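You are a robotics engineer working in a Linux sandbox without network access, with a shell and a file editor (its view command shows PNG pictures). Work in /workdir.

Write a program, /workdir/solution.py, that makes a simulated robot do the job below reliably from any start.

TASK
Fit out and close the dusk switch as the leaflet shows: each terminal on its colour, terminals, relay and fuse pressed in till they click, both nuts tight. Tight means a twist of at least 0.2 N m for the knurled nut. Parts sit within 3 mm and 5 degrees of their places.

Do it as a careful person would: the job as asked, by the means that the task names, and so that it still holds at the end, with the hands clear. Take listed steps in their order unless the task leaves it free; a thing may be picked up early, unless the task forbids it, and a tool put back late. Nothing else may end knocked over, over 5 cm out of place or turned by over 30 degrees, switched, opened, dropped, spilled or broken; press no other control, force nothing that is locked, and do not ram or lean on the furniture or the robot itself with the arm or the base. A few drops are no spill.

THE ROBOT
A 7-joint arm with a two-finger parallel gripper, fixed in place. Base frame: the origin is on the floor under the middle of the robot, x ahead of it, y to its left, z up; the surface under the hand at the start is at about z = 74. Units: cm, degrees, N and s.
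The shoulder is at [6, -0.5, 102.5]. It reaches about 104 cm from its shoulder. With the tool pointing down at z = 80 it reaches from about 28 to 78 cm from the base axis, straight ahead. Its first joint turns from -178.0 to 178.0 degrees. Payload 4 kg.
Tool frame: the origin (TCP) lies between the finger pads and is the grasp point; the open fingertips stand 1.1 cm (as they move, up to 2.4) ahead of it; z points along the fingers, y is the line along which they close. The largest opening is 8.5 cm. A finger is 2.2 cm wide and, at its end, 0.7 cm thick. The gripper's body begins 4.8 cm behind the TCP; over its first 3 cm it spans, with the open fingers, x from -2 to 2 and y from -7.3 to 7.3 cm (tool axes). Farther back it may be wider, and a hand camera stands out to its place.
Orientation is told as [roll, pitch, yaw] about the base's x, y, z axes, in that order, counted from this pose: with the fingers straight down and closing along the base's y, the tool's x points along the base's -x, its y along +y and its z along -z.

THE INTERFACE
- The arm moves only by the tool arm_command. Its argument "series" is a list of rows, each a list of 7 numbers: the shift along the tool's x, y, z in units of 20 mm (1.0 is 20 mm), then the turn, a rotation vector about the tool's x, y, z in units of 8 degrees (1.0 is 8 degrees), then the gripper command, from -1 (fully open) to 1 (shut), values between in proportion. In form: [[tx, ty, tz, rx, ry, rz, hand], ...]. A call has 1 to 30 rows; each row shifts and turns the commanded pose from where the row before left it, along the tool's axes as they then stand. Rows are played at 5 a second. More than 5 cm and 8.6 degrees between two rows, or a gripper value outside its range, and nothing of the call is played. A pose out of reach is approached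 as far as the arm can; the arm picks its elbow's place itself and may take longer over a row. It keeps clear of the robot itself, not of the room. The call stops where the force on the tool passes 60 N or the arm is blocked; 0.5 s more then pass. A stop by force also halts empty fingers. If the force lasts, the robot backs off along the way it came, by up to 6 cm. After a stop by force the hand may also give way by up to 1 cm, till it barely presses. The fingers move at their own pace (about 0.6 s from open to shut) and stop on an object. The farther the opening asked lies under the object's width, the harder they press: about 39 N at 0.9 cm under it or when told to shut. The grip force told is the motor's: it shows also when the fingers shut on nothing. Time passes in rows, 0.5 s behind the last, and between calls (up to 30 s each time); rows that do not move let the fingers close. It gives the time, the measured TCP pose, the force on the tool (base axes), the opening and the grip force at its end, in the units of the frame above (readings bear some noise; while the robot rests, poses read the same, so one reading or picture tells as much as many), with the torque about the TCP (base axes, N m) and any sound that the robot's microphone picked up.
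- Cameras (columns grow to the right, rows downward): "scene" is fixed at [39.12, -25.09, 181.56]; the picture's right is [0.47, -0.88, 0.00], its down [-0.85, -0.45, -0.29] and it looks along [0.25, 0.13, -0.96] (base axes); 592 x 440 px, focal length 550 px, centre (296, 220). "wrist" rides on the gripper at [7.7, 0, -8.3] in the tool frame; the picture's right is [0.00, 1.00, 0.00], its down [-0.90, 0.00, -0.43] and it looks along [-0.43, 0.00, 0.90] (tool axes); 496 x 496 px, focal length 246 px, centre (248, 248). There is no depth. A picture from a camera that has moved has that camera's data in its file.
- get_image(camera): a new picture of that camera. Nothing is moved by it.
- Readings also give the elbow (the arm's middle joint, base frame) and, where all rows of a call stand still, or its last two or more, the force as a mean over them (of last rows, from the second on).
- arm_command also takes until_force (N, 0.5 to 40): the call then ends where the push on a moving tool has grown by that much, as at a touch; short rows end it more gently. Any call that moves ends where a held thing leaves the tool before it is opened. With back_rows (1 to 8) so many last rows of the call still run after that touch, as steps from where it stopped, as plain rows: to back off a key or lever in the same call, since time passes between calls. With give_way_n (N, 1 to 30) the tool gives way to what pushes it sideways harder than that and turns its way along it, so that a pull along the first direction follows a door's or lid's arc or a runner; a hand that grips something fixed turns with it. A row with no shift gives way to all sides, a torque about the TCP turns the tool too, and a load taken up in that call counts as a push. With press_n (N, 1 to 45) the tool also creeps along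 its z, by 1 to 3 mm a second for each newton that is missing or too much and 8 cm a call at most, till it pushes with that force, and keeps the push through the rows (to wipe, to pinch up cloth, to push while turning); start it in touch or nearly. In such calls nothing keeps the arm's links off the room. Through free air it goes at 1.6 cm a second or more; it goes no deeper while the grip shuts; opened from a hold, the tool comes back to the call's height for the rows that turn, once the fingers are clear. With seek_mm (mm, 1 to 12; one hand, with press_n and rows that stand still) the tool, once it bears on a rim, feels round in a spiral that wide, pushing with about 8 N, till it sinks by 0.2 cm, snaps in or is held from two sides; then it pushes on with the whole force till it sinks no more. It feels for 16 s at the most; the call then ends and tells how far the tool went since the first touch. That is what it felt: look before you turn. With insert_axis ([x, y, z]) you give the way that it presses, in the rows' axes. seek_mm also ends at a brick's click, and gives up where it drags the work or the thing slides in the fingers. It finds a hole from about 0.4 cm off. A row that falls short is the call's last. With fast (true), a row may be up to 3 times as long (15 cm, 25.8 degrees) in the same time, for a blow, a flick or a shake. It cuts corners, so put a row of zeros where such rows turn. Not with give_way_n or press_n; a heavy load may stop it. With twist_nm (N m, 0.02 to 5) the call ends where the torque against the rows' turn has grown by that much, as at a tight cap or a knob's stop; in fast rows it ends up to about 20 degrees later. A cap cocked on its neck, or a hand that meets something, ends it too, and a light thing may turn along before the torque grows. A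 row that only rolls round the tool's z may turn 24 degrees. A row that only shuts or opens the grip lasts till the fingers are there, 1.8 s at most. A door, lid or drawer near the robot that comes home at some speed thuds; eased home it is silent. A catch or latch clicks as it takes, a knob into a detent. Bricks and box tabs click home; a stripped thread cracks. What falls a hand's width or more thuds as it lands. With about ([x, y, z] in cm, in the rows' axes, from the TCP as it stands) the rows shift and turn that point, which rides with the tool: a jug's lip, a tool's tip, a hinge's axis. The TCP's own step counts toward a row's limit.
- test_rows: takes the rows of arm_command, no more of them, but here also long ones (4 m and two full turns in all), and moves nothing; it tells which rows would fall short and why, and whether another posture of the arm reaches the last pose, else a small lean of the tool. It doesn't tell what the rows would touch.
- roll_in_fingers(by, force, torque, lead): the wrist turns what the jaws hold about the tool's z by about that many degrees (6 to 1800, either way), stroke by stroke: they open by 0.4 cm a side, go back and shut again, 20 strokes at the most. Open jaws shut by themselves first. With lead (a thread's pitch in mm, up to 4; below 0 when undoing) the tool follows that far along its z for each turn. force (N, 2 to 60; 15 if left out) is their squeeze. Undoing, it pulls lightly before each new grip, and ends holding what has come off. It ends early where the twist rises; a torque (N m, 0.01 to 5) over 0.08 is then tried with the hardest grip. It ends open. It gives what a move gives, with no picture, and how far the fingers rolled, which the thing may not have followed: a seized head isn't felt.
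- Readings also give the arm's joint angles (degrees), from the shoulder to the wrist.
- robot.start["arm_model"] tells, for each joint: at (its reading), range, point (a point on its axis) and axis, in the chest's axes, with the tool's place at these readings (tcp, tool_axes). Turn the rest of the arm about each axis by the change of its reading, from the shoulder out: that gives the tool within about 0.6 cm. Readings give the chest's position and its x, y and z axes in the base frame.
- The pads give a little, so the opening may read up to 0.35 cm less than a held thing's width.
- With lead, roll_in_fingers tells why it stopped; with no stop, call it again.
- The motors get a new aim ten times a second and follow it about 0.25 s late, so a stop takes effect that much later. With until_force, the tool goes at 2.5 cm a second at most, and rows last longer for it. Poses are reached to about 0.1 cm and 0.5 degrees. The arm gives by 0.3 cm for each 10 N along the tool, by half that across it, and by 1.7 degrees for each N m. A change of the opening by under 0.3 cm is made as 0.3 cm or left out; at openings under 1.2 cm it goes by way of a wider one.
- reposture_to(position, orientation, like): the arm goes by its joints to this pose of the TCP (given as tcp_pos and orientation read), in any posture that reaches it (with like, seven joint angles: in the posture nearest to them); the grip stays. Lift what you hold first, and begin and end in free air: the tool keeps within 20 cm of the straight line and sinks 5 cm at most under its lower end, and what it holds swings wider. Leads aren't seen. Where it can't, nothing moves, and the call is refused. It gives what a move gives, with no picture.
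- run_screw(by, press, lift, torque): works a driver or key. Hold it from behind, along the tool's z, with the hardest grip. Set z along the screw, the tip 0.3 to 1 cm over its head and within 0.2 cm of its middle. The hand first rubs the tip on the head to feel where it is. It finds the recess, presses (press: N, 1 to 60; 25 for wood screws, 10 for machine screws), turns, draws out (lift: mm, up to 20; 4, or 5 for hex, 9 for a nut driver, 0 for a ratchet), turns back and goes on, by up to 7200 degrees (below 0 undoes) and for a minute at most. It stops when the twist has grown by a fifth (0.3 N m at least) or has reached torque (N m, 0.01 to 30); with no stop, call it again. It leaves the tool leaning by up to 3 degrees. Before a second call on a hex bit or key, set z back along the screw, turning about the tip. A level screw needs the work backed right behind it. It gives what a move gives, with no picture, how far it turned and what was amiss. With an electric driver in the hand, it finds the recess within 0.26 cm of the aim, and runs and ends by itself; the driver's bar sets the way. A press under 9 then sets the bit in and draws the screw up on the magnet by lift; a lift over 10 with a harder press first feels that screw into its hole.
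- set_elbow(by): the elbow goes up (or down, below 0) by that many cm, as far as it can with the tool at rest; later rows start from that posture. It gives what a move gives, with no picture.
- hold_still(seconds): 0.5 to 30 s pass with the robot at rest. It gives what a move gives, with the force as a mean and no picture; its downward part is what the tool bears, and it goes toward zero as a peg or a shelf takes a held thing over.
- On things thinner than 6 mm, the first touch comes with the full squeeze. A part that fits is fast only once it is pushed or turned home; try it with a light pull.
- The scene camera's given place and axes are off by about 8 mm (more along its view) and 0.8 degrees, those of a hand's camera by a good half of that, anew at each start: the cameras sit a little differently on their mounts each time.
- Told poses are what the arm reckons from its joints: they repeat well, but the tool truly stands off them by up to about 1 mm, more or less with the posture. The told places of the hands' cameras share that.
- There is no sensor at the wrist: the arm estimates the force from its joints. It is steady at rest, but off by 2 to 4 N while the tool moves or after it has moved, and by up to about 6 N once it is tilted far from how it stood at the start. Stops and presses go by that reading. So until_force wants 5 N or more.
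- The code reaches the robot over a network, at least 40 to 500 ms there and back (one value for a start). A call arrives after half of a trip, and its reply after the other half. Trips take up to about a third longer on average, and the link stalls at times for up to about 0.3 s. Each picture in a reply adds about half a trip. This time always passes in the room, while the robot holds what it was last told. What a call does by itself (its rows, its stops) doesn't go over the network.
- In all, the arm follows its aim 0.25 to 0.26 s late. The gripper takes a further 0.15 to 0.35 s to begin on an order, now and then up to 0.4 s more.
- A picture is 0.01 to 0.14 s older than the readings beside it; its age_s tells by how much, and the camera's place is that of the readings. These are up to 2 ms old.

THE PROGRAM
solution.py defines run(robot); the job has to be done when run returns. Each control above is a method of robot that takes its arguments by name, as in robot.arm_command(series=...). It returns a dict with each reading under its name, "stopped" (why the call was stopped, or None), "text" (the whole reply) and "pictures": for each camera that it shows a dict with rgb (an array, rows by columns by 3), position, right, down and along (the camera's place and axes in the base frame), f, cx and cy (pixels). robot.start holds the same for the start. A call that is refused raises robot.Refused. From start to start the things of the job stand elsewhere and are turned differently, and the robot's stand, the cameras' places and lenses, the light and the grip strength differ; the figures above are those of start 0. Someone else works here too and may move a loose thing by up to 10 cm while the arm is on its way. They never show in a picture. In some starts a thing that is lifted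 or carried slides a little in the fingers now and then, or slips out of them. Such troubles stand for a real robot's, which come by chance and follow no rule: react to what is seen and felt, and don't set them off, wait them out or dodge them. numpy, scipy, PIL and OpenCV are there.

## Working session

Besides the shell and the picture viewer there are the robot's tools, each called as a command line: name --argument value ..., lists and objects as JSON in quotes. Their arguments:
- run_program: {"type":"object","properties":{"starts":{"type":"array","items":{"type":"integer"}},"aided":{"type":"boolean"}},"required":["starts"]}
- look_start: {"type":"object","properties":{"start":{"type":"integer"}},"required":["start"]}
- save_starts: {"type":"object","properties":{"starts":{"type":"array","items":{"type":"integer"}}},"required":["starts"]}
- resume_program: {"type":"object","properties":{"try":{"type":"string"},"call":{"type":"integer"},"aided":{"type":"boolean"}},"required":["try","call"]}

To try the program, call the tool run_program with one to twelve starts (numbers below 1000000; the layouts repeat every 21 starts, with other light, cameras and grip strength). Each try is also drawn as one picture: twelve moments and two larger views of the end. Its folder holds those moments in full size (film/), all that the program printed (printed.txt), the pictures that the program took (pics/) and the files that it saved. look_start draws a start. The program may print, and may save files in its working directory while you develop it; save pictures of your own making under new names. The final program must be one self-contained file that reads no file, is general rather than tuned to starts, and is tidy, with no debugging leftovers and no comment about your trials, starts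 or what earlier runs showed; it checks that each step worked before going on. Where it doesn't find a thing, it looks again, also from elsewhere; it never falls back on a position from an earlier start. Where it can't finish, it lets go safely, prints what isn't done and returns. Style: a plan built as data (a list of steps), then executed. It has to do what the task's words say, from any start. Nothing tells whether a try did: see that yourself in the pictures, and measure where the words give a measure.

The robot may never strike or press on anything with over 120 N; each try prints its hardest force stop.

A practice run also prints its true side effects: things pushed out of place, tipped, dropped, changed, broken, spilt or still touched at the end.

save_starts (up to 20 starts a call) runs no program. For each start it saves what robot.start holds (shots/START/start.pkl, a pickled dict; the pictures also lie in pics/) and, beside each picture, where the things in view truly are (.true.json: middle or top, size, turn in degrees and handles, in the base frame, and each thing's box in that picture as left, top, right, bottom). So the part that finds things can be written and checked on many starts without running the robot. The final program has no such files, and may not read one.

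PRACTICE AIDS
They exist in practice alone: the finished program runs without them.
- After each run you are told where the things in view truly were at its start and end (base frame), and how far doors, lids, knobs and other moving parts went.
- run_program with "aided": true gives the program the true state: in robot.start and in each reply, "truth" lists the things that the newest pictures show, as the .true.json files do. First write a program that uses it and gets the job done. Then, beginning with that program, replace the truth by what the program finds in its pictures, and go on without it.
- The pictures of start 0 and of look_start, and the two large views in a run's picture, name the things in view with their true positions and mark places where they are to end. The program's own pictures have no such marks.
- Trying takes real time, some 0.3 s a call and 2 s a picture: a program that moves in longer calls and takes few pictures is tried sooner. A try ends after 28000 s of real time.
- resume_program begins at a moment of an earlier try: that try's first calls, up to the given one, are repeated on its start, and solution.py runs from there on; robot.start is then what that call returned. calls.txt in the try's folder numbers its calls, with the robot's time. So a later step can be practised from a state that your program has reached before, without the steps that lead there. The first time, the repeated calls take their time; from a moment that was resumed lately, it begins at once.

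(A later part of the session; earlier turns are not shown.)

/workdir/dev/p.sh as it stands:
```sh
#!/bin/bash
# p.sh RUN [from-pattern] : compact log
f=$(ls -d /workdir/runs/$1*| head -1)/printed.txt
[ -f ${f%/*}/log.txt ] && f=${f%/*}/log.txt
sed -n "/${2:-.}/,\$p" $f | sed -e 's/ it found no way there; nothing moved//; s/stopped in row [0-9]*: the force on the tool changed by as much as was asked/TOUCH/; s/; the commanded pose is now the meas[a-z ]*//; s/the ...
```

run_program --starts '[1,4,5,6,8,9,11,14,15,17,18,19]' --aided true

```text
start 1: the program ran to its end; ended at 4062 s after 1736 calls; force stops 0; side effects: none; picture: runs/024_start1/film.png
truly, at the start (base frame, cm): dusk switch case middle [65.9, -2.8, 78.0], turned -158.0 degrees; slide-in grommet middle [59.7, -37.8, 75.9], turned 39.0 degrees; slide-in grommet middle [57.3, -30.8, 75.9], turned 141.0 degrees; sensor lid middle [70.6, -27.7, 77.6], turned -94.0 degrees; rail terminal middle [64.3, 31.5, 75.5], turned 37.0 degrees; rail terminal middle [64.1, 12.8, 75.5], turned 168.0 degrees; rail terminal middle [47.6, 19.0, 74.6], turned 140.0 degrees; plug-in relay middle [48.1, 10.9, 75.5], turned 160.0 degrees; plug-in fuse middle [73.3, 29.8, 75.3], turned -150.0 degrees; knurled nut middle [65.9, -39.7, 75.1], turned 177.0 degrees; knurled nut middle [50.7, -32.4, 75.6], turned 6.0 degrees
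truly, at the end (base frame, cm): dusk switch case middle [65.9, -2.8, 78.0], turned -158.0 degrees; slide-in grommet middle [59.5, -5.3, 77.0], turned 22.0 degrees; sensor lid middle [65.8, -2.8, 80.7], turned 22.0 degrees; knurled nut middle [63.8, 2.4, 81.5], turned 102.0 degrees; knurled nut middle [67.9, -8.0, 81.5], turned -63.0 degrees; closing board middle [63.7, -27.7, 74.4], turned -90.0 degrees
fitted 10 calls 1735 clock 4061.4 cpu 133.770315381
arm didn't arrive: held thing left tool | red terminal isn't held as it should be | red terminal isn't held as it should be | arm stopped on its way: stopped in row 4: held thing left to | DROP yellow terminal | arm didn't arrive: held thing left tool | arm didn't arrive: held thing left tool | DROP fuse | drag | DROP first nut

start 4: the program ran to its end; ended at 4047 s after 2085 calls; force stops 0; side effects: none; picture: runs/024_start4/film.png
truly, at the start (base frame, cm): dusk switch case middle [56.6, -1.7, 78.0], turned 91.0 degrees; slide-in grommet middle [51.7, -26.3, 75.9], turned 121.0 degrees; slide-in grommet middle [58.2, -23.8, 75.9], turned -74.0 degrees; sensor lid middle [68.7, -36.4, 77.6], turned -4.0 degrees; rail terminal middle [68.0, 11.0, 75.5], turned -81.0 degrees; rail terminal middle [78.6, 22.2, 75.4], turned -2.0 degrees; rail terminal middle [64.4, 11.8, 75.5], turned -36.0 degrees; plug-in relay middle [74.8, 30.9, 76.0], turned -24.0 degrees; plug-in fuse middle [71.1, 33.1, 74.4], turned -104.0 degrees; knurled nut middle [68.8, -21.5, 75.6], turned -82.0 degrees; knurled nut middle [52.8, -17.1, 75.1], turned -8.0 degrees; electrics board middle [64.1, 20.5, 75.0], turned -92.0 degrees
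truly, at the end (base frame, cm): dusk switch case middle [56.6, -1.7, 78.0], turned 91.0 degrees; slide-in grommet middle [56.5, 5.1, 77.0], turned -87.0 degrees; slide-in grommet middle [56.8, -8.5, 77.0], turned -89.0 degrees; sensor lid middle [65.5, -6.3, 79.4], turned 93.0 degrees; rail terminal middle [56.7, -5.5, 77.1], turned -89.0 degrees; rail terminal middle [56.7, -3.8, 77.1], turned 91.0 degrees; rail terminal middle [56.6, -2.1, 77.1], turned -89.0 degrees; plug-in relay middle [55.1, 1.3, 77.7], turned 90.0 degrees; plug-in fuse middle [58.8, 1.4, 77.4], turned -89.0 degrees; knurled nut middle [68.8, -21.5, 75.6], turned -82.0 degrees; knurled nut middle [52.8, -17.1, 75.1], turned -8.0 degrees; electrics board middle [64.1, 20.7, 75.0], turned -92.0 degrees; closing board middle [64.7, -29.2, 74.4], turned -91.0 degrees
fitted 7 calls 1997 clock 4046.5 cpu 319.704198694
DROP black terminal | black terminal isn't held as it should be | black terminal isn't held as it should be | arm didn't arrive: held thing left tool | arm didn't arrive: held thing left tool | DROP yellow terminal | yellow terminal isn't held as it should be | arm didn't arrive: held thing left tool | DROP fuse | DROP lid | lid isn't where it was | lid isn't where it was | lid isn't where it was | GAVE UP lid

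start 5: the program ran to its end; ended at 3570 s after 1664 calls; force stops 0; side effects: none; picture: runs/024_start5/film.png
truly, at the start (base frame, cm): dusk switch case middle [61.9, -4.7, 78.0], turned -148.0 degrees; slide-in grommet middle [69.9, -22.2, 75.9], turned -146.0 degrees; slide-in grommet middle [55.9, -26.5, 75.9], turned 93.0 degrees; sensor lid middle [80.1, -34.0, 77.6], turned 86.0 degrees; rail terminal middle [66.2, 11.6, 75.3], turned -70.0 degrees; rail terminal middle [78.7, 31.5, 75.5], turned 18.0 degrees; rail terminal middle [61.3, 19.0, 75.5], turned 23.0 degrees; plug-in relay middle [79.6, 13.9, 75.3], turned -86.0 degrees; plug-in fuse middle [64.9, 24.4, 75.3], turned 94.0 degrees; knurled nut middle [59.7, -40.8, 75.2], turned -165.0 degrees; knurled nut middle [54.2, -32.7, 75.1], turned -56.0 degrees; electrics board middle [66.7, 24.2, 75.0], turned -70.0 degrees
truly, at the end (base frame, cm): dusk switch case middle [62.0, -4.6, 78.0], turned -149.0 degrees; slide-in grommet middle [56.1, -8.2, 77.0], turned 31.0 degrees; sensor lid middle [62.0, -4.6, 80.7], turned -148.0 degrees; knurled nut middle [59.1, 0.1, 81.5], turned -159.0 degrees; knurled nut middle [64.9, -9.4, 81.5], turned -98.0 degrees; closing board middle [69.0, -29.0, 74.4], turned -90.0 degrees
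fitted 10 calls 1664 clock 3570.4 cpu 132.240024439
DROP black terminal | DROP fuse | DROP lid | DROP first nut | DROP second nut

start 6: the program ran to its end; ended at 2199 s after 1031 calls; force stops 0; side effects: none; picture: runs/024_start6/film.png
truly, at the start (base frame, cm): dusk switch case middle [61.1, -3.7, 78.0], turned 8.0 degrees; slide-in grommet middle [53.6, -21.2, 75.9], turned 153.0 degrees; slide-in grommet middle [42.5, -34.4, 74.6], turned 93.0 degrees; sensor lid middle [59.3, -35.0, 77.6], turned -84.0 degrees; rail terminal middle [71.9, 24.3, 75.3], turned 2.0 degrees; rail terminal middle [54.4, 23.5, 75.5], turned -56.0 degrees; rail terminal middle [47.2, 12.2, 75.5], turned 128.0 degrees; plug-in relay middle [57.0, 29.3, 76.0], turned 32.0 degrees; plug-in fuse middle [55.3, 14.2, 75.3], turned -4.0 degrees; knurled nut middle [68.8, -18.3, 75.6], turned -88.0 degrees; knurled nut middle [46.1, -22.3, 75.6], turned -139.0 degrees; electrics board middle [57.3, 21.1, 75.0], turned -88.0 degrees; closing board middle [58.8, -29.5, 74.4], turned -88.0 degrees
truly, at the end (base frame, cm): dusk switch case middle [61.1, -3.7, 78.0], turned 8.0 degrees; slide-in grommet middle [53.6, -21.2, 75.9], turned 153.0 degrees; slide-in grommet middle [42.5, -34.4, 74.6], turned 93.0 degrees; sensor lid middle [59.3, -35.0, 77.6], turned -84.0 degrees; rail terminal middle [57.4, -4.2, 77.1], turned 8.0 degrees; rail terminal middle [59.0, -4.0, 77.1], turned -172.0 degrees; rail terminal middle [60.7, -3.8, 77.1], turned 8.0 degrees; plug-in relay middle [63.9, -1.8, 77.7], turned 7.0 degrees; plug-in fuse middle [80.6, 22.6, 74.4], turned -172.0 degrees; knurled nut middle [68.8, -18.3, 75.6], turned -88.0 degrees; knurled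 nut middle [46.1, -22.3, 75.6], turned -139.0 degrees; electrics board middle [57.3, 21.1, 75.0], turned -88.0 degrees
fitted 4 calls 1027 clock 2199.4 cpu 86.894216816
DROP black terminal | arm didn't arrive: held thing left tool | arm stopped on its way: stopped in row 4: held thing left to | arm didn't arrive: held thing left tool | arm didn't arrive: held thing left tool | arm didn't arrive: held thing left tool | arm didn't arrive: held thing left tool | GAVE UP fuse

start 8: the program ran to its end; ended at 3018 s after 1497 calls; force stops 0; side effects: none; picture: runs/024_start8/film.png
truly, at the start (base frame, cm): dusk switch case middle [63.2, 0.2, 78.0], turned 158.0 degrees; slide-in grommet middle [51.8, -31.2, 75.9], turned 178.0 degrees; slide-in grommet middle [68.6, -12.8, 75.4], turned 1.0 degrees; sensor lid middle [68.3, -29.7, 77.6], turned 82.0 degrees; rail terminal middle [59.2, 35.1, 75.5], turned 1.0 degrees; rail terminal middle [70.7, 35.1, 75.5], turned 76.0 degrees; rail terminal middle [75.6, 29.1, 75.3], turned -5.0 degrees; plug-in relay middle [71.0, 30.0, 76.0], turned 9.0 degrees; plug-in fuse middle [72.3, 18.7, 75.3], turned -44.0 degrees; knurled nut middle [57.9, -28.6, 75.6], turned -176.0 degrees; knurled nut middle [50.8, -26.5, 75.6], turned -146.0 degrees; electrics board middle [60.8, 29.6, 75.0], turned -95.0 degrees
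truly, at the end (base frame, cm): dusk switch case middle [63.2, 0.2, 78.0], turned 158.0 degrees; slide-in grommet middle [69.5, -2.4, 77.0], turned 158.0 degrees; slide-in grommet middle [56.9, 2.7, 77.0], turned -23.0 degrees; sensor lid middle [58.4, -7.0, 79.4], turned 150.0 degrees; rail terminal middle [66.7, -1.3, 77.1], turned -22.0 degrees; rail terminal middle [65.2, -0.6, 77.1], turned 158.0 degrees; rail terminal middle [63.6, 0.0, 77.1], turned -22.0 degrees; plug-in relay middle [59.9, -0.1, 77.7], turned 159.0 degrees; plug-in fuse middle [61.2, 3.3, 77.4], turned 158.0 degrees; knurled nut middle [57.9, -28.6, 75.6], turned -176.0 degrees; knurled nut middle [50.8, -26.5, 75.6], turned -146.0 degrees; closing board middle [64.6, -25.1, 74.4], turned -89.0 degrees
fitted 7 calls 1497 clock 3018.1 cpu 368.181531249
DROP black terminal | arm didn't arrive: held thing left tool | arm didn't arrive: held thing left tool | arm stopped on its way: stopped in row 4: held thing left to | DROP lid | lid isn't where it was | lid isn't where it was | lid isn't where it was | GAVE UP lid

start 9: the program ran to its end; ended at 3580 s after 1632 calls; force stops 0; side effects: none; picture: runs/024_start9/film.png
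truly, at the start (base frame, cm): dusk switch case middle [63.9, -13.3, 78.0], turned -36.0 degrees; slide-in grommet middle [63.7, -37.4, 75.9], turned -161.0 degrees; slide-in grommet middle [55.6, -38.9, 75.9], turned -155.0 degrees; sensor lid middle [75.4, -39.3, 77.6], turned 4.0 degrees; rail terminal middle [62.7, 22.9, 75.2], turned 90.0 degrees; rail terminal middle [78.1, 2.3, 75.5], turned -78.0 degrees; rail terminal middle [75.1, 18.7, 75.5], turned -91.0 degrees; plug-in relay middle [82.6, 16.8, 76.0], turned 173.0 degrees; plug-in fuse middle [55.7, 7.9, 75.3], turned -132.0 degrees; knurled nut middle [62.3, -44.8, 75.6], turned -72.0 degrees; knurled nut middle [67.3, -28.2, 75.6], turned 81.0 degrees; electrics board middle [69.0, 11.0, 75.0], turned -90.0 degrees
truly, at the end (base frame, cm): dusk switch case middle [63.9, -13.2, 78.0], turned -35.0 degrees; slide-in grommet middle [58.3, -9.3, 77.0], turned 143.0 degrees; sensor lid middle [63.8, -13.3, 80.7], turned -35.0 degrees; knurled nut middle [67.1, -8.7, 81.5], turned -10.0 degrees; knurled nut middle [60.6, -17.8, 81.5], turned -115.0 degrees
fitted 10 calls 1631 clock 3580.4 cpu 218.727670748
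DROP black terminal | DROP yellow terminal | DROP fuse | drag | DROP lid | DROP first nut | DROP second nut

start 11: the program ran to its end; ended at 1923 s after 941 calls; force stops 0; side effects: none; picture: runs/024_start11/film.png
truly, at the start (base frame, cm): dusk switch case middle [56.1, -13.5, 78.0], turned 69.0 degrees; slide-in grommet middle [69.5, -30.6, 75.9], turned 22.0 degrees; slide-in grommet middle [66.9, -38.2, 75.9], turned 172.0 degrees; sensor lid middle [62.5, -50.7, 77.6], turned 90.0 degrees; rail terminal middle [54.3, 18.1, 75.5], turned 162.0 degrees; rail terminal middle [60.2, 16.5, 75.5], turned 119.0 degrees; rail terminal middle [62.8, 22.6, 75.5], turned 69.0 degrees; plug-in relay middle [58.4, 8.8, 76.0], turned 29.0 degrees; plug-in fuse middle [44.8, 1.2, 75.3], turned 175.0 degrees; knurled nut middle [55.5, -34.1, 75.6], turned -45.0 degrees; knurled nut middle [45.2, -45.2, 75.6], turned -68.0 degrees; closing board middle [59.3, -40.2, 74.4], turned -92.0 degrees
truly, at the end (base frame, cm): dusk switch case middle [56.1, -13.5, 78.0], turned 69.0 degrees; slide-in grommet middle [69.5, -30.6, 75.9], turned 22.0 degrees; slide-in grommet middle [66.9, -38.2, 75.9], turned 172.0 degrees; sensor lid middle [62.5, -50.7, 77.6], turned 90.0 degrees; rail terminal middle [54.8, -17.0, 77.1], turned -111.0 degrees; rail terminal middle [55.4, -15.4, 77.1], turned -111.0 degrees; rail terminal middle [56.0, -13.8, 77.1], turned 69.0 degrees; plug-in relay middle [55.8, -10.1, 77.7], turned 68.0 degrees; plug-in fuse middle [59.7, -9.2, 76.9], turned 69.0 degrees; knurled nut middle [55.5, -34.1, 75.6], turned -45.0 degrees; knurled nut middle [45.2, -45.2, 75.6], turned -68.0 degrees; electrics board middle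 [54.2, 14.0, 75.0], turned -73.0 degrees; dusk switch leaflet middle [86.0, -10.6, 87.3], turned -92.0 degrees
fitted 4 calls 940 clock 1922.7 cpu 257.380316901
DROP black terminal | DROP relay | DROP fuse | drag | there is no way to grip fuse | drag | there is no way to grip fuse | drag | there is no way to grip fuse | GAVE UP fuse

start 14: the program ran to its end; ended at 3394 s after 1588 calls; force stops 0; side effects: none; picture: runs/024_start14/film.png
truly, at the start (base frame, cm): dusk switch case middle [66.2, -16.6, 78.0], turned -11.0 degrees; slide-in grommet middle [50.6, -35.9, 75.9], turned 119.0 degrees; slide-in grommet middle [70.5, -30.7, 75.2], turned -170.0 degrees; sensor lid middle [70.2, -53.2, 77.6], turned -51.0 degrees; rail terminal middle [59.7, -3.8, 75.5], turned -108.0 degrees; rail terminal middle [74.6, 4.4, 75.5], turned 166.0 degrees; rail terminal middle [73.0, 15.9, 75.5], turned 78.0 degrees; plug-in relay middle [65.7, -2.3, 76.0], turned 130.0 degrees; plug-in fuse middle [62.5, 7.1, 75.3], turned -140.0 degrees; knurled nut middle [77.1, -38.2, 75.6], turned -133.0 degrees; knurled nut middle [49.1, -44.0, 75.1], turned 71.0 degrees; electrics board middle [64.0, 6.1, 75.0], turned -90.0 degrees
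truly, at the end (base frame, cm): dusk switch case middle [66.1, -16.6, 78.0], turned -11.0 degrees; slide-in grommet middle [59.5, -15.2, 77.0], turned 168.0 degrees; sensor lid middle [66.1, -16.6, 80.7], turned -12.0 degrees; knurled nut middle [67.2, -11.1, 81.5], turned 60.0 degrees; knurled nut middle [65.0, -22.1, 81.5], turned 0.0 degrees; electrics board middle [63.9, 6.1, 75.0], turned -90.0 degrees
fitted 10 calls 1588 clock 3393.5 cpu 120.05385709
DROP yellow terminal | DROP fuse | drag | DROP lid | DROP first nut | DROP second nut

start 15: the program ran to its end; ended at 1291 s after 584 calls; force stops 0; side effects: none; picture: runs/024_start15/film.png
truly, at the start (base frame, cm): dusk switch case middle [67.9, -5.9, 78.0], turned -22.0 degrees; slide-in grommet middle [49.7, -37.3, 75.9], turned 165.0 degrees; slide-in grommet middle [50.5, -22.1, 75.0], turned 90.0 degrees; sensor lid middle [69.9, -43.8, 77.6], turned 140.0 degrees; rail terminal middle [77.6, 9.8, 75.5], turned 12.0 degrees; rail terminal middle [62.8, 28.1, 75.1], turned 102.0 degrees; rail terminal middle [52.7, 5.7, 75.5], turned -74.0 degrees; plug-in relay middle [58.3, 6.4, 76.0], turned 170.0 degrees; plug-in fuse middle [77.0, 14.6, 75.3], turned -58.0 degrees; knurled nut middle [74.0, -26.4, 75.6], turned -47.0 degrees; knurled nut middle [58.7, -25.5, 75.6], turned 148.0 degrees; closing board middle [62.3, -35.2, 74.4], turned -94.0 degrees
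truly, at the end (base frame, cm): 
fitted 1 calls 583 clock 1290.4 cpu 54.955573627
DROP red terminal | red terminal didn't click | red terminal didn't click | red terminal didn't click | GAVE UP red terminal

start 17: the program ran to its end; ended at 3716 s after 1436 calls; force stops 0; side effects: none; picture: runs/024_start17/film.png
truly, at the start (base frame, cm): dusk switch case middle [55.6, -7.5, 78.0], turned 25.0 degrees; slide-in grommet middle [43.2, -36.3, 74.6], turned -98.0 degrees; slide-in grommet middle [52.8, -23.3, 75.9], turned -114.0 degrees; sensor lid middle [63.9, -31.7, 77.6], turned 77.0 degrees; rail terminal middle [55.6, 27.6, 75.5], turned 107.0 degrees; rail terminal middle [58.7, 13.4, 75.5], turned 22.0 degrees; rail terminal middle [62.2, 27.5, 75.5], turned -147.0 degrees; plug-in relay middle [68.6, 25.9, 76.0], turned 104.0 degrees; plug-in fuse middle [67.4, 10.8, 75.3], turned 168.0 degrees; knurled nut middle [65.5, -44.4, 75.6], turned 8.0 degrees; knurled nut middle [49.0, -30.2, 75.6], turned -148.0 degrees; closing board middle [59.0, -34.0, 74.4], turned -90.0 degrees
truly, at the end (base frame, cm): dusk switch case middle [55.6, -7.5, 78.0], turned 25.0 degrees; slide-in grommet middle [49.4, -10.3, 77.0], turned -155.0 degrees; sensor lid middle [55.7, -7.5, 80.7], turned -155.0 degrees; knurled nut middle [53.2, -2.4, 81.5], turned 7.0 degrees; knurled nut middle [57.9, -12.6, 81.5], turned -91.0 degrees; closing board middle [59.0, -34.0, 74.4], turned -90.0 degrees
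fitted 10 calls 1436 clock 3715.9 cpu 126.160235888
DROP black terminal | arm didn't arrive: held thing left tool | relay isn't held as it should be | arm stopped on its way: stopped in row 4: held thing left to | DROP lid | DROP first nut | DROP second nut

start 18: the program ran to its end; ended at 3105 s after 1434 calls; force stops 0; side effects: none; picture: runs/024_start18/film.png
truly, at the start (base frame, cm): dusk switch case middle [57.6, -4.7, 78.0], turned 7.0 degrees; slide-in grommet middle [45.1, -28.3, 75.9], turned 141.0 degrees; slide-in grommet middle [70.3, -25.6, 75.9], turned 99.0 degrees; sensor lid middle [66.7, -36.4, 77.6], turned -97.0 degrees; rail terminal middle [68.3, 20.1, 75.5], turned -8.0 degrees; rail terminal middle [55.9, 16.8, 75.5], turned 141.0 degrees; rail terminal middle [55.4, 24.5, 75.5], turned 131.0 degrees; plug-in relay middle [59.8, 31.8, 76.0], turned 37.0 degrees; plug-in fuse middle [64.3, 20.3, 75.3], turned 22.0 degrees; knurled nut middle [57.3, -21.7, 75.6], turned -44.0 degrees; knurled nut middle [63.0, -17.5, 75.1], turned 20.0 degrees; electrics board middle [56.8, 21.3, 75.0], turned -107.0 degrees
truly, at the end (base frame, cm): dusk switch case middle [57.6, -4.7, 78.0], turned 7.0 degrees; slide-in grommet middle [50.9, -5.4, 77.0], turned -173.0 degrees; sensor lid middle [57.6, -4.6, 80.7], turned 7.0 degrees; knurled nut middle [58.3, -10.2, 81.5], turned -52.0 degrees; knurled nut middle [56.9, 0.9, 81.5], turned -39.0 degrees; closing board middle [59.0, -29.7, 74.4], turned -87.0 degrees
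fitted 10 calls 1434 clock 3105.2 cpu 99.865102305
DROP black terminal | DROP red terminal | DROP fuse | DROP second nut

start 19: the program ran to its end; ended at 2468 s after 1184 calls; force stops 0; side effects: none; picture: runs/024_start19/film.png
truly, at the start (base frame, cm): dusk switch case middle [59.2, -32.4, 78.0], turned -105.0 degrees; slide-in grommet middle [60.4, -53.6, 75.9], turned 82.0 degrees; slide-in grommet middle [49.4, -51.1, 75.9], turned -50.0 degrees; sensor lid middle [67.2, -67.1, 77.6], turned 69.0 degrees; rail terminal middle [72.5, -4.4, 75.5], turned -178.0 degrees; rail terminal middle [65.4, -9.8, 75.5], turned -166.0 degrees; rail terminal middle [49.6, -19.1, 74.6], turned -37.0 degrees; plug-in relay middle [65.2, -1.7, 76.0], turned 148.0 degrees; plug-in fuse middle [76.2, 0.2, 75.3], turned 168.0 degrees; knurled nut middle [73.9, -48.2, 75.6], turned -2.0 degrees; knurled nut middle [57.9, -48.1, 75.6], turned 34.0 degrees
truly, at the end (base frame, cm): dusk switch case middle [59.2, -32.4, 78.0], turned -105.0 degrees; slide-in grommet middle [60.6, -26.9, 76.6], turned -106.0 degrees; slide-in grommet middle [57.5, -38.9, 77.0], turned 75.0 degrees; sensor lid middle [67.2, -67.1, 77.6], turned 69.0 degrees; rail terminal middle [60.3, -28.7, 77.1], turned -105.0 degrees; rail terminal middle [59.8, -30.3, 77.1], turned -105.0 degrees; rail terminal middle [59.3, -32.0, 77.1], turned -106.0 degrees; plug-in relay middle [59.9, -35.7, 77.7], turned -106.0 degrees; plug-in fuse middle [56.3, -34.6, 77.4], turned 75.0 degrees; knurled nut middle [73.9, -48.2, 75.6], turned -2.0 degrees; knurled nut middle [57.9, -48.1, 75.6], turned 34.0 degrees; electrics board middle [63.5, -8.2, 75.0], turned -97.0 degrees
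fitted 6 calls 1184 clock 2467.8 cpu 315.936189218
DROP yellow terminal | DROP relay | DROP second grommet | drag | there is no way to grip second grommet | drag | there is no way to grip second grommet | drag | there is no way to grip second grommet | GAVE UP second grommet
```

```bash
cd /workdir; W=175 dev/p.sh 024_start6 "== red\|== yellow" | grep -vE "^ #[0-9]+ arm_ (\{|\[.*w [0-9.]+ *$)" | grep -vE "identify .* no$" | tail -70
```

```text
#534 sight yellowT d[-0.02 -0. 0.] ry-0.0 e0.91 true[-0.02 0.01 -0.01] tilt90/90
#538 sight yellowT d[0.01 0. 0.] ry-0.1 e0.91 true[0.06 -0.05 -0.] tilt90/90
#551 inspect yellowT m1.17/2 d[0.04 0.02 -0.02] lean90.0 true[-0.05 -0.05 0.] tilt90
plan yellowT at[33.05 35.45 74.6] lean90 w2.6/3.8/3.8 tilt 25>65 goal[33. 35.37 75.5] lean0 1s
#562 sight yellowT d[-0.01 0.01 0.] ry0.2 e0.93 true[-0.03 -0.06 -0.03] tilt90/90
 REFUSED reposture_to from [48. 32. 17. 120. -63. 36. -58.] [33. 34. 83.] to [3. 63. -22. 91. -37. 70. 144.] [35. 34. 83.]
 #565 arm_ [34.58 33.83 78.3] F [0. -1. 1.] w 1.6 stopped in row 4: the held thing left the tool
Trouble: the arm stopped on its way: stopped in row 4: the held thing left the tool
#579 round: case support 0.87 [0.06 0.03] missing ['yellowT']
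#591 identify yellow [36.4 34. 76.5] yellowT lean90 true[0. -0.01 0.01] tilt90
#597 inspect yellowT m1.15/2 d[-0.04 0.02 0.02] lean90.0 true[0.04 -0.03 -0.01] tilt90
plan yellowT at[34.76 34.73 74.61] lean90 w2.6/3.8/3.8 tilt 25>65 goal[42. -0.63 75.5] lean0 1s
#608 sight yellowT d[0.01 0.01 0.] ry1.1 e0.96 true[-0. -0.01 -0.02] tilt90/89
#613 sight yellowT d[0.02 0. 0.] ry0.4 e0.81 true[-0.06 -0.13 -0.24] tilt1/0
#627 inspect yellowT m1.13/2 d[-0. -0.05 -0.25] lean0.0 true[0.01 0.03 0.02] tilt0
plan yellowT at[41.99 -0.63 75.48] lean0 w2.6/3.8/3.8 tilt 0>0 goal[60.76 -3.75 76.98] lean0 FINAL 1s
#638 sight yellowT d[-0.01 0.01 0.] ry-0.4 e0.74 true[0.03 -0.04 0.] tilt0/0
#641 sight yellowT d[0.01 -0.02 0.] ry0.5 e0.75 true[-0.02 -0.05 -0.01] tilt0/0 host d[-0.09 0.01 0.01] -0.0 e0.88
#644 sight yellowT d[-0.02 0. -0.] ry0.0 e0.78 true[0.02 -0.07 0.01] tilt0/0 host d[-0. -0.01 0.01] -0.0 e0.82
#650 sight yellowT d[0.01 -0.01 0.] ry0.4 e0.79 true[-0.03 -0.03 -0.03] tilt1/0 host d[0.01 0.01 0.02] 0.0 e0.80
 goal tool [61.32 -3.67 80.06]
 #663 repo [60.72 -3.73 86.94] F [-0. 0. -1.] w 3.8 
== yellowT #672 clock 1444 cpu 64
#693 inspect relay m1.05/2 d[-0.02 -0. 0.01] lean90.0 true[0.07 -0.08 0.03] tilt90
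plan relay at[57.19 28.95 75.97] lean90 w2.6/3.8/3.8 tilt 30>60 goal[42. -0.63 76.38] lean0 1s
#705 sight relay d[-0.05 -0. 0.] ry0.8 e0.77 true[0.07 -0.07 0.04] tilt90/89
#710 sight relay d[-0. 0.02 0.] ry0.0 e0.83 true[0.03 -0.03 0.02] tilt1/0
#725 inspect relay m1.02/2 d[0.01 0.06 0.05] lean0.0 true[-0.05 -0.06 0.02] tilt0
plan relay at[42.05 -0.54 76.38] lean0 w2.2/3.4/3.4 tilt 0>0 goal[63.86 -1.81 78.1] lean0 FINAL 0s
#739 sight relay d[-0.05 -0.01 0.] ry-1.1 e0.73 true[0.03 -0.04 -0.02] tilt0/1
#743 sight relay d[-0. -0.01 0.] ry0.8 e0.65 true[0.03 -0.03 -0.05] tilt1/1 host d[-0.01 0. -0.02] -0.0 e0.88
#747 sight relay d[0.01 -0.01 -0.] ry0.3 e0.66 true[-0.02 -0.09 0.] tilt0/0 host d[-0. -0.02 -0.01] 0.1 e0.89
#753 sight relay d[0.03 0. 0.] ry-0.5 e0.69 true[0.05 -0.05 0.02] tilt1/0 host d[0.01 0. -0.01] -0.0 e0.88
 goal tool [63.84 -1.84 80.22]
== relay #765 clock 1620 cpu 67
#786 inspect fuse m1.15/2 d[0.05 -0.05 -0.06] lean90.0 true[-0.04 -0.05 -0.] tilt90
plan fuse at[55.3 13.75 75.3] lean90 w3.3/4.2/3.9 tilt 0>0 goal[33. 35.37 74.42] lean90 PINCH 2s
 #796 repo [35.78 33.61 82.17] F [-2. 1. -1.] w 0.0 stopped: the held thing left the tool
Trouble: the arm didn't arrive: the held thing left the tool
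#810 round: case support 0.85 [0.1 0.13] missing ['fuse']
#819 identify green [32.4 30.4 74.9] fuse lean90 true[0.02 -0.01 -0.06] tilt90
#825 inspect fuse m1.18/2 d[-0.01 -0. 0.] lean90.0 true[0.03 -0. -0.06] tilt90
plan fuse at[32.1 30.47 74.46] lean90 w2.9/4.1/4.1 tilt 0>0 goal[33. 35.37 74.42] lean90 1s
#839 sight fuse d[0.02 0. 0.] ry1.5 e0.86 true[0.03 -0.02 -0.01] tilt90/89
 #840 repo [30.81 30.61 81.12] F [2. 1. -1.] w 1.88 stopped: the held thing left the tool
Trouble: the arm didn't arrive: the held thing left the tool
#854 round: case support 0.84 [0.04 0.02] missing ['fuse']
#877 round: case support 0.74 [0.08 0.01] missing ['fuse']
#915 round: case support 0.81 [0.06 0.] missing ['fuse']
#925 identify green [30.8 30.4 74.9] fuse lean90 true[0.01 -0.02 -0.06] tilt90
#931 inspect fuse m1.13/2 d[0.03 0. -0.01] lean90.0 true[-0.01 -0.02 -0.05] tilt90
plan fuse at[30.71 30.43 74.45] lean90 w2.9/4.1/4.1 tilt 0>0 goal[33. 29.37 74.42] lean90 1s
#945 sight fuse d[0.04 0.01 0.] ry0.4 e0.78 true[-0.04 -0.01 0.] tilt90/90
#949 sight fuse d[0.03 -0.01 0.] ry1.2 e0.73 true[-0.05 -0.04 0.02] tilt90/91
#962 inspect fuse m1.18/2 d[-0.1 0.07 -0.04] lean90.0 true[0.08 -0.1 -0.03] tilt90
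plan fuse at[33.02 29.42 74.43] lean90 w2.9/4.1/4.1 tilt 60>30 goal[62.48 16.82 77.08] lean0 1s
#975 sight fuse d[0.05 0.01 0.] ry-0.7 e0.76 true[0.01 0.01 0.01] tilt90/89
 REFUSED reposture_to from [94. 56. 15. 100. 40. 68. -151.] [31. 31. 82.] to [-17. 18. -51. 109. 44. 40. 123.] [53. 15. 100.]
 #977 repo [49.39 19.84 93.17] F [-2. 0. -3.] w 1.88 heard: thud / stopped: the held thing left the tool
Trouble: the arm didn't arrive: the held thing left the tool
#991 round: case support 0.84 [0.05 0.07] missing ['fuse']
#1001 identify green [58.8 24.4 75.7] fuse lean67 true[0.06 0.03 0.07] tilt66
#1007 inspect fuse m1.20/2 d[0.02 -0.01 -0.02] lean66.8 true[0.04 0.04 0.09] tilt66
plan fuse at[58.81 24.46 75.81] lean67 w2.9/4.1/4.1 tilt 22>45 goal[62.48 16.82 77.08] lean0 1s
#1020 sight fuse d[-0.02 -0. 0.] ry0.8 e0.88 true[0.01 -0.04 0.08] tilt66/68
 REFUSED reposture_to from [26. 15. 2. 88. -0. 77. -67.] [44. 17. 105.] to [18. 25. -11. 124. 120. 26. 42.] [58. 16. 92.]
 REFUSED reposture_to from [23. 20. -3. 106. 60. 51. -13.] [58. 3. 102.] to [18. 25. -11. 124. 120. 26. 42.] [58. 16. 92.]
 #1024 repo [60.69 13.2 94.94] F [-2. -0. -3.] w 1.88 heard: thud / stopped: the held thing left the tool
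Trouble: the arm didn't arrive: the held thing left the tool
GAVE UP fuse
```

```bash
cd /workdir; for r in runs/020_* runs/021_* runs/023_* runs/024_*; do echo -n "${r#runs/}:$(grep -c 'Trouble.*left the tool' $r/log.txt 2>/dev/null || grep -c 'Trouble.*left the tool' $r/printed.txt) "; done 2>/dev/null | tr '\n' ' '; echo; W=175 dev/p.sh 024_start15 "DROP" | grep -vE "identify .* no$" | head -90
```

```text
020_start1:3 020_start2:0 0 020_start4:1 020_start5:0 0 020_start6:1 020_start7:0 0 020_start8:1 020_start9:0 0 021_start0:0 0 021_start10:0 0 021_start11:0 0 021_start12:0 0 021_start13:0 0 021_start14:0 0 021_start15:0 0 021_start16:0 0 021_start17:2 021_start18:0 0 021_start19:0 0 021_start3:0 0 023_start0:1 023_start10:0 0 023_start12:0 0 023_start13:0 0 023_start16:0 0 023_start19:0 0 023_start2:0 0 023_start3:0 0 023_start5:0 0 023_start7:0 0 024_start1:4 024_start11:0 0 024_start14:0 0 024_start15:0 0 024_start17:2 024_start18:0 0 024_start19:0 0 024_start4:3 024_start5:0 0 024_start6:6 024_start8:3 024_start9:0 0 
DROP redT
Trouble: DROP redT
#333 round: case support 0.74 [0.03 0.3] missing ['redT']
#354 identify red [68. -6. 78.] redT lean123 true[0.14 -0.11 -0.08] tilt56
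#362 inspect redT m0.90/2 d[-0.03 -0.01 0.04] lean123.6 incase[-0.1 -0.07 3.68] yaw-0.9 true[0.17 -0.09 -0.13] tilt56
plan redT at[67.83 -5.81 77.63] lean124 w2.6/3.8/3.8 tilt 14>20 goal[48. -5.28 74.6] lean90 1s
#373 sight redT d[0.05 0. 0.01] ry1.0 e0.37 true[0.09 -0.06 -0.15] tilt57/123
#378 sight redT d[0.03 -0. 0.] ry0.3 e0.47 true[-0.02 -0.21 -0.06] tilt89/90
#389 inspect redT m1.07/2 d[0.04 0.11 0.04] lean90.0 true[-0.13 -0.23 -0.06] tilt90
plan redT at[48.03 -5.17 74.66] lean90 w2.6/3.8/3.8 tilt 25>65 goal[48. -11.28 75.5] lean0 1s
#400 sight redT d[-0.03 0. -0.] ry1.4 e0.45 true[-0.06 -0.22 0.01] tilt90/89
#405 sight redT d[-0.03 -0.01 -0.] ry0.1 e0.58 true[0.01 -0.04 0.17] tilt178/1
#417 inspect redT m1.07/2 d[0.07 0.01 -0.07] lean0.0 true[-0.1 -0.1 0.3] tilt178
plan redT at[48.1 -11.3 75.3] lean0 w2.6/3.8/3.8 tilt 0>0 goal[64.43 -4.35 77.04] lean0 FINAL 1s
#431 sight redT d[-0.02 0. -0.] ry0.0 e0.48 true[0.01 -0.07 0.22] tilt180/0
#434 sight redT d[0.03 -0. 0.] ry-0.6 e0.45 true[-0.06 -0.01 0.17] tilt180/0 host d[-0.02 -0.03 -0.01] -0.0 e0.87
#437 sight redT d[-0.02 0. -0.] ry0.1 e0.52 true[-0.12 -0.03 0.2] tilt180/0 host d[0.02 -0.02 0.03] -0.0 e0.89
#443 sight redT d[0.01 0. -0.] ry0.5 e0.45 true[-0.03 -0.03 0.14] tilt179/1 host d[-0.01 0. -0.] -0.0 e0.85
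 goal tool [63.81 -4.13 79.05]
 #448 arm_ {'until_force': 8} [63.79 -4.12 79.01] F [-0. -1. -1.] w 2.6 
 #449 arm_ {'press_n': 14} [63.74 -4.13 78.91] F [-3. -0. 14.] w 2.6 
 #450 arm_ {'press_n': 20} [63.74 -4.13 78.91] F [-6. -0. 19.] w 2.6 
 #451 arm_ {'press_n': 25} [63.74 -4.12 78.91] F [-8. -0. 24.] w 2.6 
 #452 arm_ {'press_n': 30} [63.74 -4.12 78.91] F [-9. 0. 29.] w 2.6 
 #453 arm_ {'press_n': 2} [63.76 -4.12 78.92] F [-0. -0. 2.] w 2.6 
 #454 arm_ [63.75 -4.13 78.78] F [-0. -0. -1.] w 3.76 
 #455 arm_ [63.78 -4.13 84.33] F [0. 1. -0.] w 3.76 
 #456 repo [64.4 -4.37 86.95] F [-0. -0. 0.] w 3.76 
 #457 arm_ [64.4 -4.37 86.95] F [-0. 0. 0.] w 0.0 
 #458 arm_ [64.46 -4.42 82.36] F [-1. 0. 1.] w 0.0 
 #459 arm_ {'until_force': 8} [64.47 -4.41 81.02] F [-2. 1. 7.] w 0.0 
 #460 arm_ {'press_n': 16} [64.47 -4.4 81.01] F [-4. 1. 16.] w 0.0 
 #461 arm_ {'press_n': 26} [64.48 -4.41 81.01] F [-7. 1. 26.] w 0.0 
 #462 arm_ {'press_n': 34} [64.49 -4.41 81.01] F [-8. 2. 33.] w 0.0 
 #463 arm_ {'press_n': 40} [64.48 -4.41 81.01] F [-9. 1. 38.] w 0.0 
 #464 arm_ {'press_n': 45} [64.48 -4.41 81.] F [-10. 2. 44.] w 0.0 
 #465 arm_ {'press_n': 45} [64.48 -4.41 81.] F [-11. 2. 45.] w 0.0 
 #466 arm_ {'press_n': 45} [64.48 -4.41 81.] F [-10. 2. 45.] w 0.0 
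 #467 arm_ {'press_n': 2} [64.47 -4.45 81.01] F [-0. 1. 3.] w 0.0 
 #468 arm_ [64.49 -4.41 86.88] F [0. 0. -1.] w 0.0 
 #469 arm_ [64.49 -4.42 86.84] F [0. 0. -1.] w 4.0 
Trouble: the redT didn't click
#483 round: case support 0.77 [0.05 0.12] missing []
#490 inspect redT m0.77/2 d[0.03 -0.04 -0.04] lean0.0 incase[-3.8 -0.05 2.94] yaw-0.5 true[-0.01 0.03 0.2] tilt180
 #509 repo [64.46 -4.38 86.97] F [-0. 0. -1.] w 3.76 
 #510 arm_ [64.46 -4.38 86.97] F [0. 0. -1.] w 0.0 
 #511 arm_ [64.33 -4.42 82.39] F [0. 0. -0.] w 0.0 
 #512 arm_ [64.4 -4.35 82.33] F [-0. 1. -1.] w 0.0 
 #513 arm_ [64.51 -4.42 82.47] F [0. 0. -1.] w 0.0 
 #514 arm_ [64.43 -4.36 82.35] F [0. -0. -1.] w 0.0 
 #515 arm_ {'until_force': 8} [64.4 -4.36 81.04] F [0. -0. -0.] w 0.0 TOUCH
 #516 arm_ {'press_n': 16} [64.41 -4.36 81.02] F [-5. 0. 16.] w 0.0 
 #517 arm_ {'press_n': 26} [64.4 -4.36 81.02] F [-8. 0. 25.] w 0.0 
 #518 arm_ {'press_n': 34} [64.4 -4.36 81.01] F [-10. 1. 34.] w 0.0 
 #519 arm_ {'press_n': 40} [64.39 -4.35 81.01] F [-10. 0. 38.] w 0.0 
 #520 arm_ {'press_n': 45} [64.39 -4.35 81.01] F [-12. 1. 45.] w 0.0 
 #521 arm_ {'press_n': 45} [64.39 -4.35 81.01] F [-11. 1. 44.] w 0.0 
 #522 arm_ {'press_n': 45} [64.39 -4.35 81.01] F [-11. 2. 44.] w 0.0 
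 #523 arm_ {'press_n': 2} [64.43 -4.36 81.03] F [-0. 1. 2.] w 0.0 
 #524 arm_ [64.39 -4.36 86.96] F [-1. 1. -1.] w 0.0 
 #525 arm_ [64.4 -4.34 86.88] F [-1. 1. -1.] w 4.0 
Trouble: the redT didn't click
#539 round: case support 0.75 [0.04 0.22] missing []
#546 inspect redT m0.75/2 d[-0.02 -0.01 0.01] lean0.0 incase[-3.8 -0. 2.93] yaw-0.6 true[-0.02 -0.01 0.21] tilt180
 #565 repo [64.39 -4.4 87.01] F [0. 0. 0.] w 3.76 
 #566 arm_ [64.39 -4.4 87.01] F [-0. -0. 0.] w 0.0 
 #567 arm_ [64.46 -4.42 82.28] F [-0. -1. -0.] w 0.0 
 #568 arm_ [64.35 -4.32 82.43] F [0. -1. -0.] w 0.0 
 #569 arm_ [64.45 -4.4 82.4] F [-0. -1. -0.] w 0.0 
 #570 arm_ {'until_force': 8} [64.55 -4.43 81.03] F [-3. -0. 6.] w 0.0 
 #571 arm_ {'press_n': 16} [64.5 -4.42 81.02] F [-3. -1. 16.] w 0.0 
 #572 arm_ {'press_n': 26} [64.53 -4.42 81.02] F [-7. -0. 26.] w 0.0 
 #573 arm_ {'press_n': 34} [64.52 -4.42 81.02] F [-9. 1. 33.] w 0.0 
 #574 arm_ {'press_n': 40} [64.51 -4.42 81.01] F [-11. 1. 39.] w 0.0 
 #575 arm_ {'press_n': 45} [64.51 -4.42 81.01] F [-13. 1. 44.] w 0.0 
 #576 arm_ {'press_n': 45} [64.52 -4.42 81.01] F [-13. 1. 44.] w 0.0 
 #577 arm_ {'press_n': 45} [64.52 -4.42 81.01] F [-13. 1. 44.] w 0.0 
 #578 arm_ {'press_n': 2} [64.54 -4.41 81.03] F [-1. 0. 2.] w 0.0 
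 #579 arm_ [64.51 -4.39 86.97] F [0. 0. -1.] w 0.0 
 #580 arm_ [64.52 -4.39 86.99] F [0. 0. -1.] w 4.0 
Trouble: the redT didn't click
GAVE UP redT
```

```bash
cd /workdir; ls; wc -l src/*; ls runs | tail -20; cat dev/p.sh; cat dev/build.py
```

```text
dev
pics
runs
shots
solution.py
src
start0
   12 src/00_head.py
  173 src/a_geom.py
  108 src/b_shapes.py
  102 src/b_zkinds.py
  187 src/c_vision.py
  350 src/d_arm.py
  233 src/e_find.py
  216 src/f_scout.py
  227 src/g_plan.py
  207 src/h_job.py
  140 src/i_run.py
 1955 total
023_start12
023_start13
023_start16
023_start19
023_start2
023_start3
023_start5
023_start7
024_start1
024_start11
024_start14
024_start15
024_start17
024_start18
024_start19
024_start4
024_start5
024_start6
024_start8
024_start9
#!/bin/bash
# p.sh RUN [from-pattern] : compact log
f=$(ls -d /workdir/runs/$1*| head -1)/printed.txt
[ -f ${f%/*}/log.txt ] && f=${f%/*}/log.txt
sed -n "/${2:-.}/,\$p" $f | sed -e 's/ it found no way there; nothing moved//; s/stopped in row [0-9]*: the force on the tool changed by as much as was asked/TOUCH/; s/; the commanded pose is now the meas[a-z ]*//; s/the tool went since the first touch/went/; s/  */ /g; s/\[ /[/g; s/ \]/]/g; s/ terminal/T/g' | cut -c1-${W:-200}
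import glob,sys,base64,zlib
def source(extra=()):
    return '\n\n'.join(open(f).read() for f in sorted(glob.glob('/workdir/src/*.py'))+list(extra))
if __name__=='__main__':
    st=[a for a in sys.argv[1:] if a.endswith('.pkl')]; ex=[a for a in sys.argv[1:] if a.endswith('.py')]
    s=source(ex)
    if ex: s+='\nSTATE=%r\n'%(base64.b64encode(zlib.compress(open(st[0],'rb').read())).decode() if st else None)
    if ex: s+='ONLY=%r\n'%[a for a in sys.argv[1:] if '.' not in a]
    open('/workdir/solution.py','w').write(s)
```

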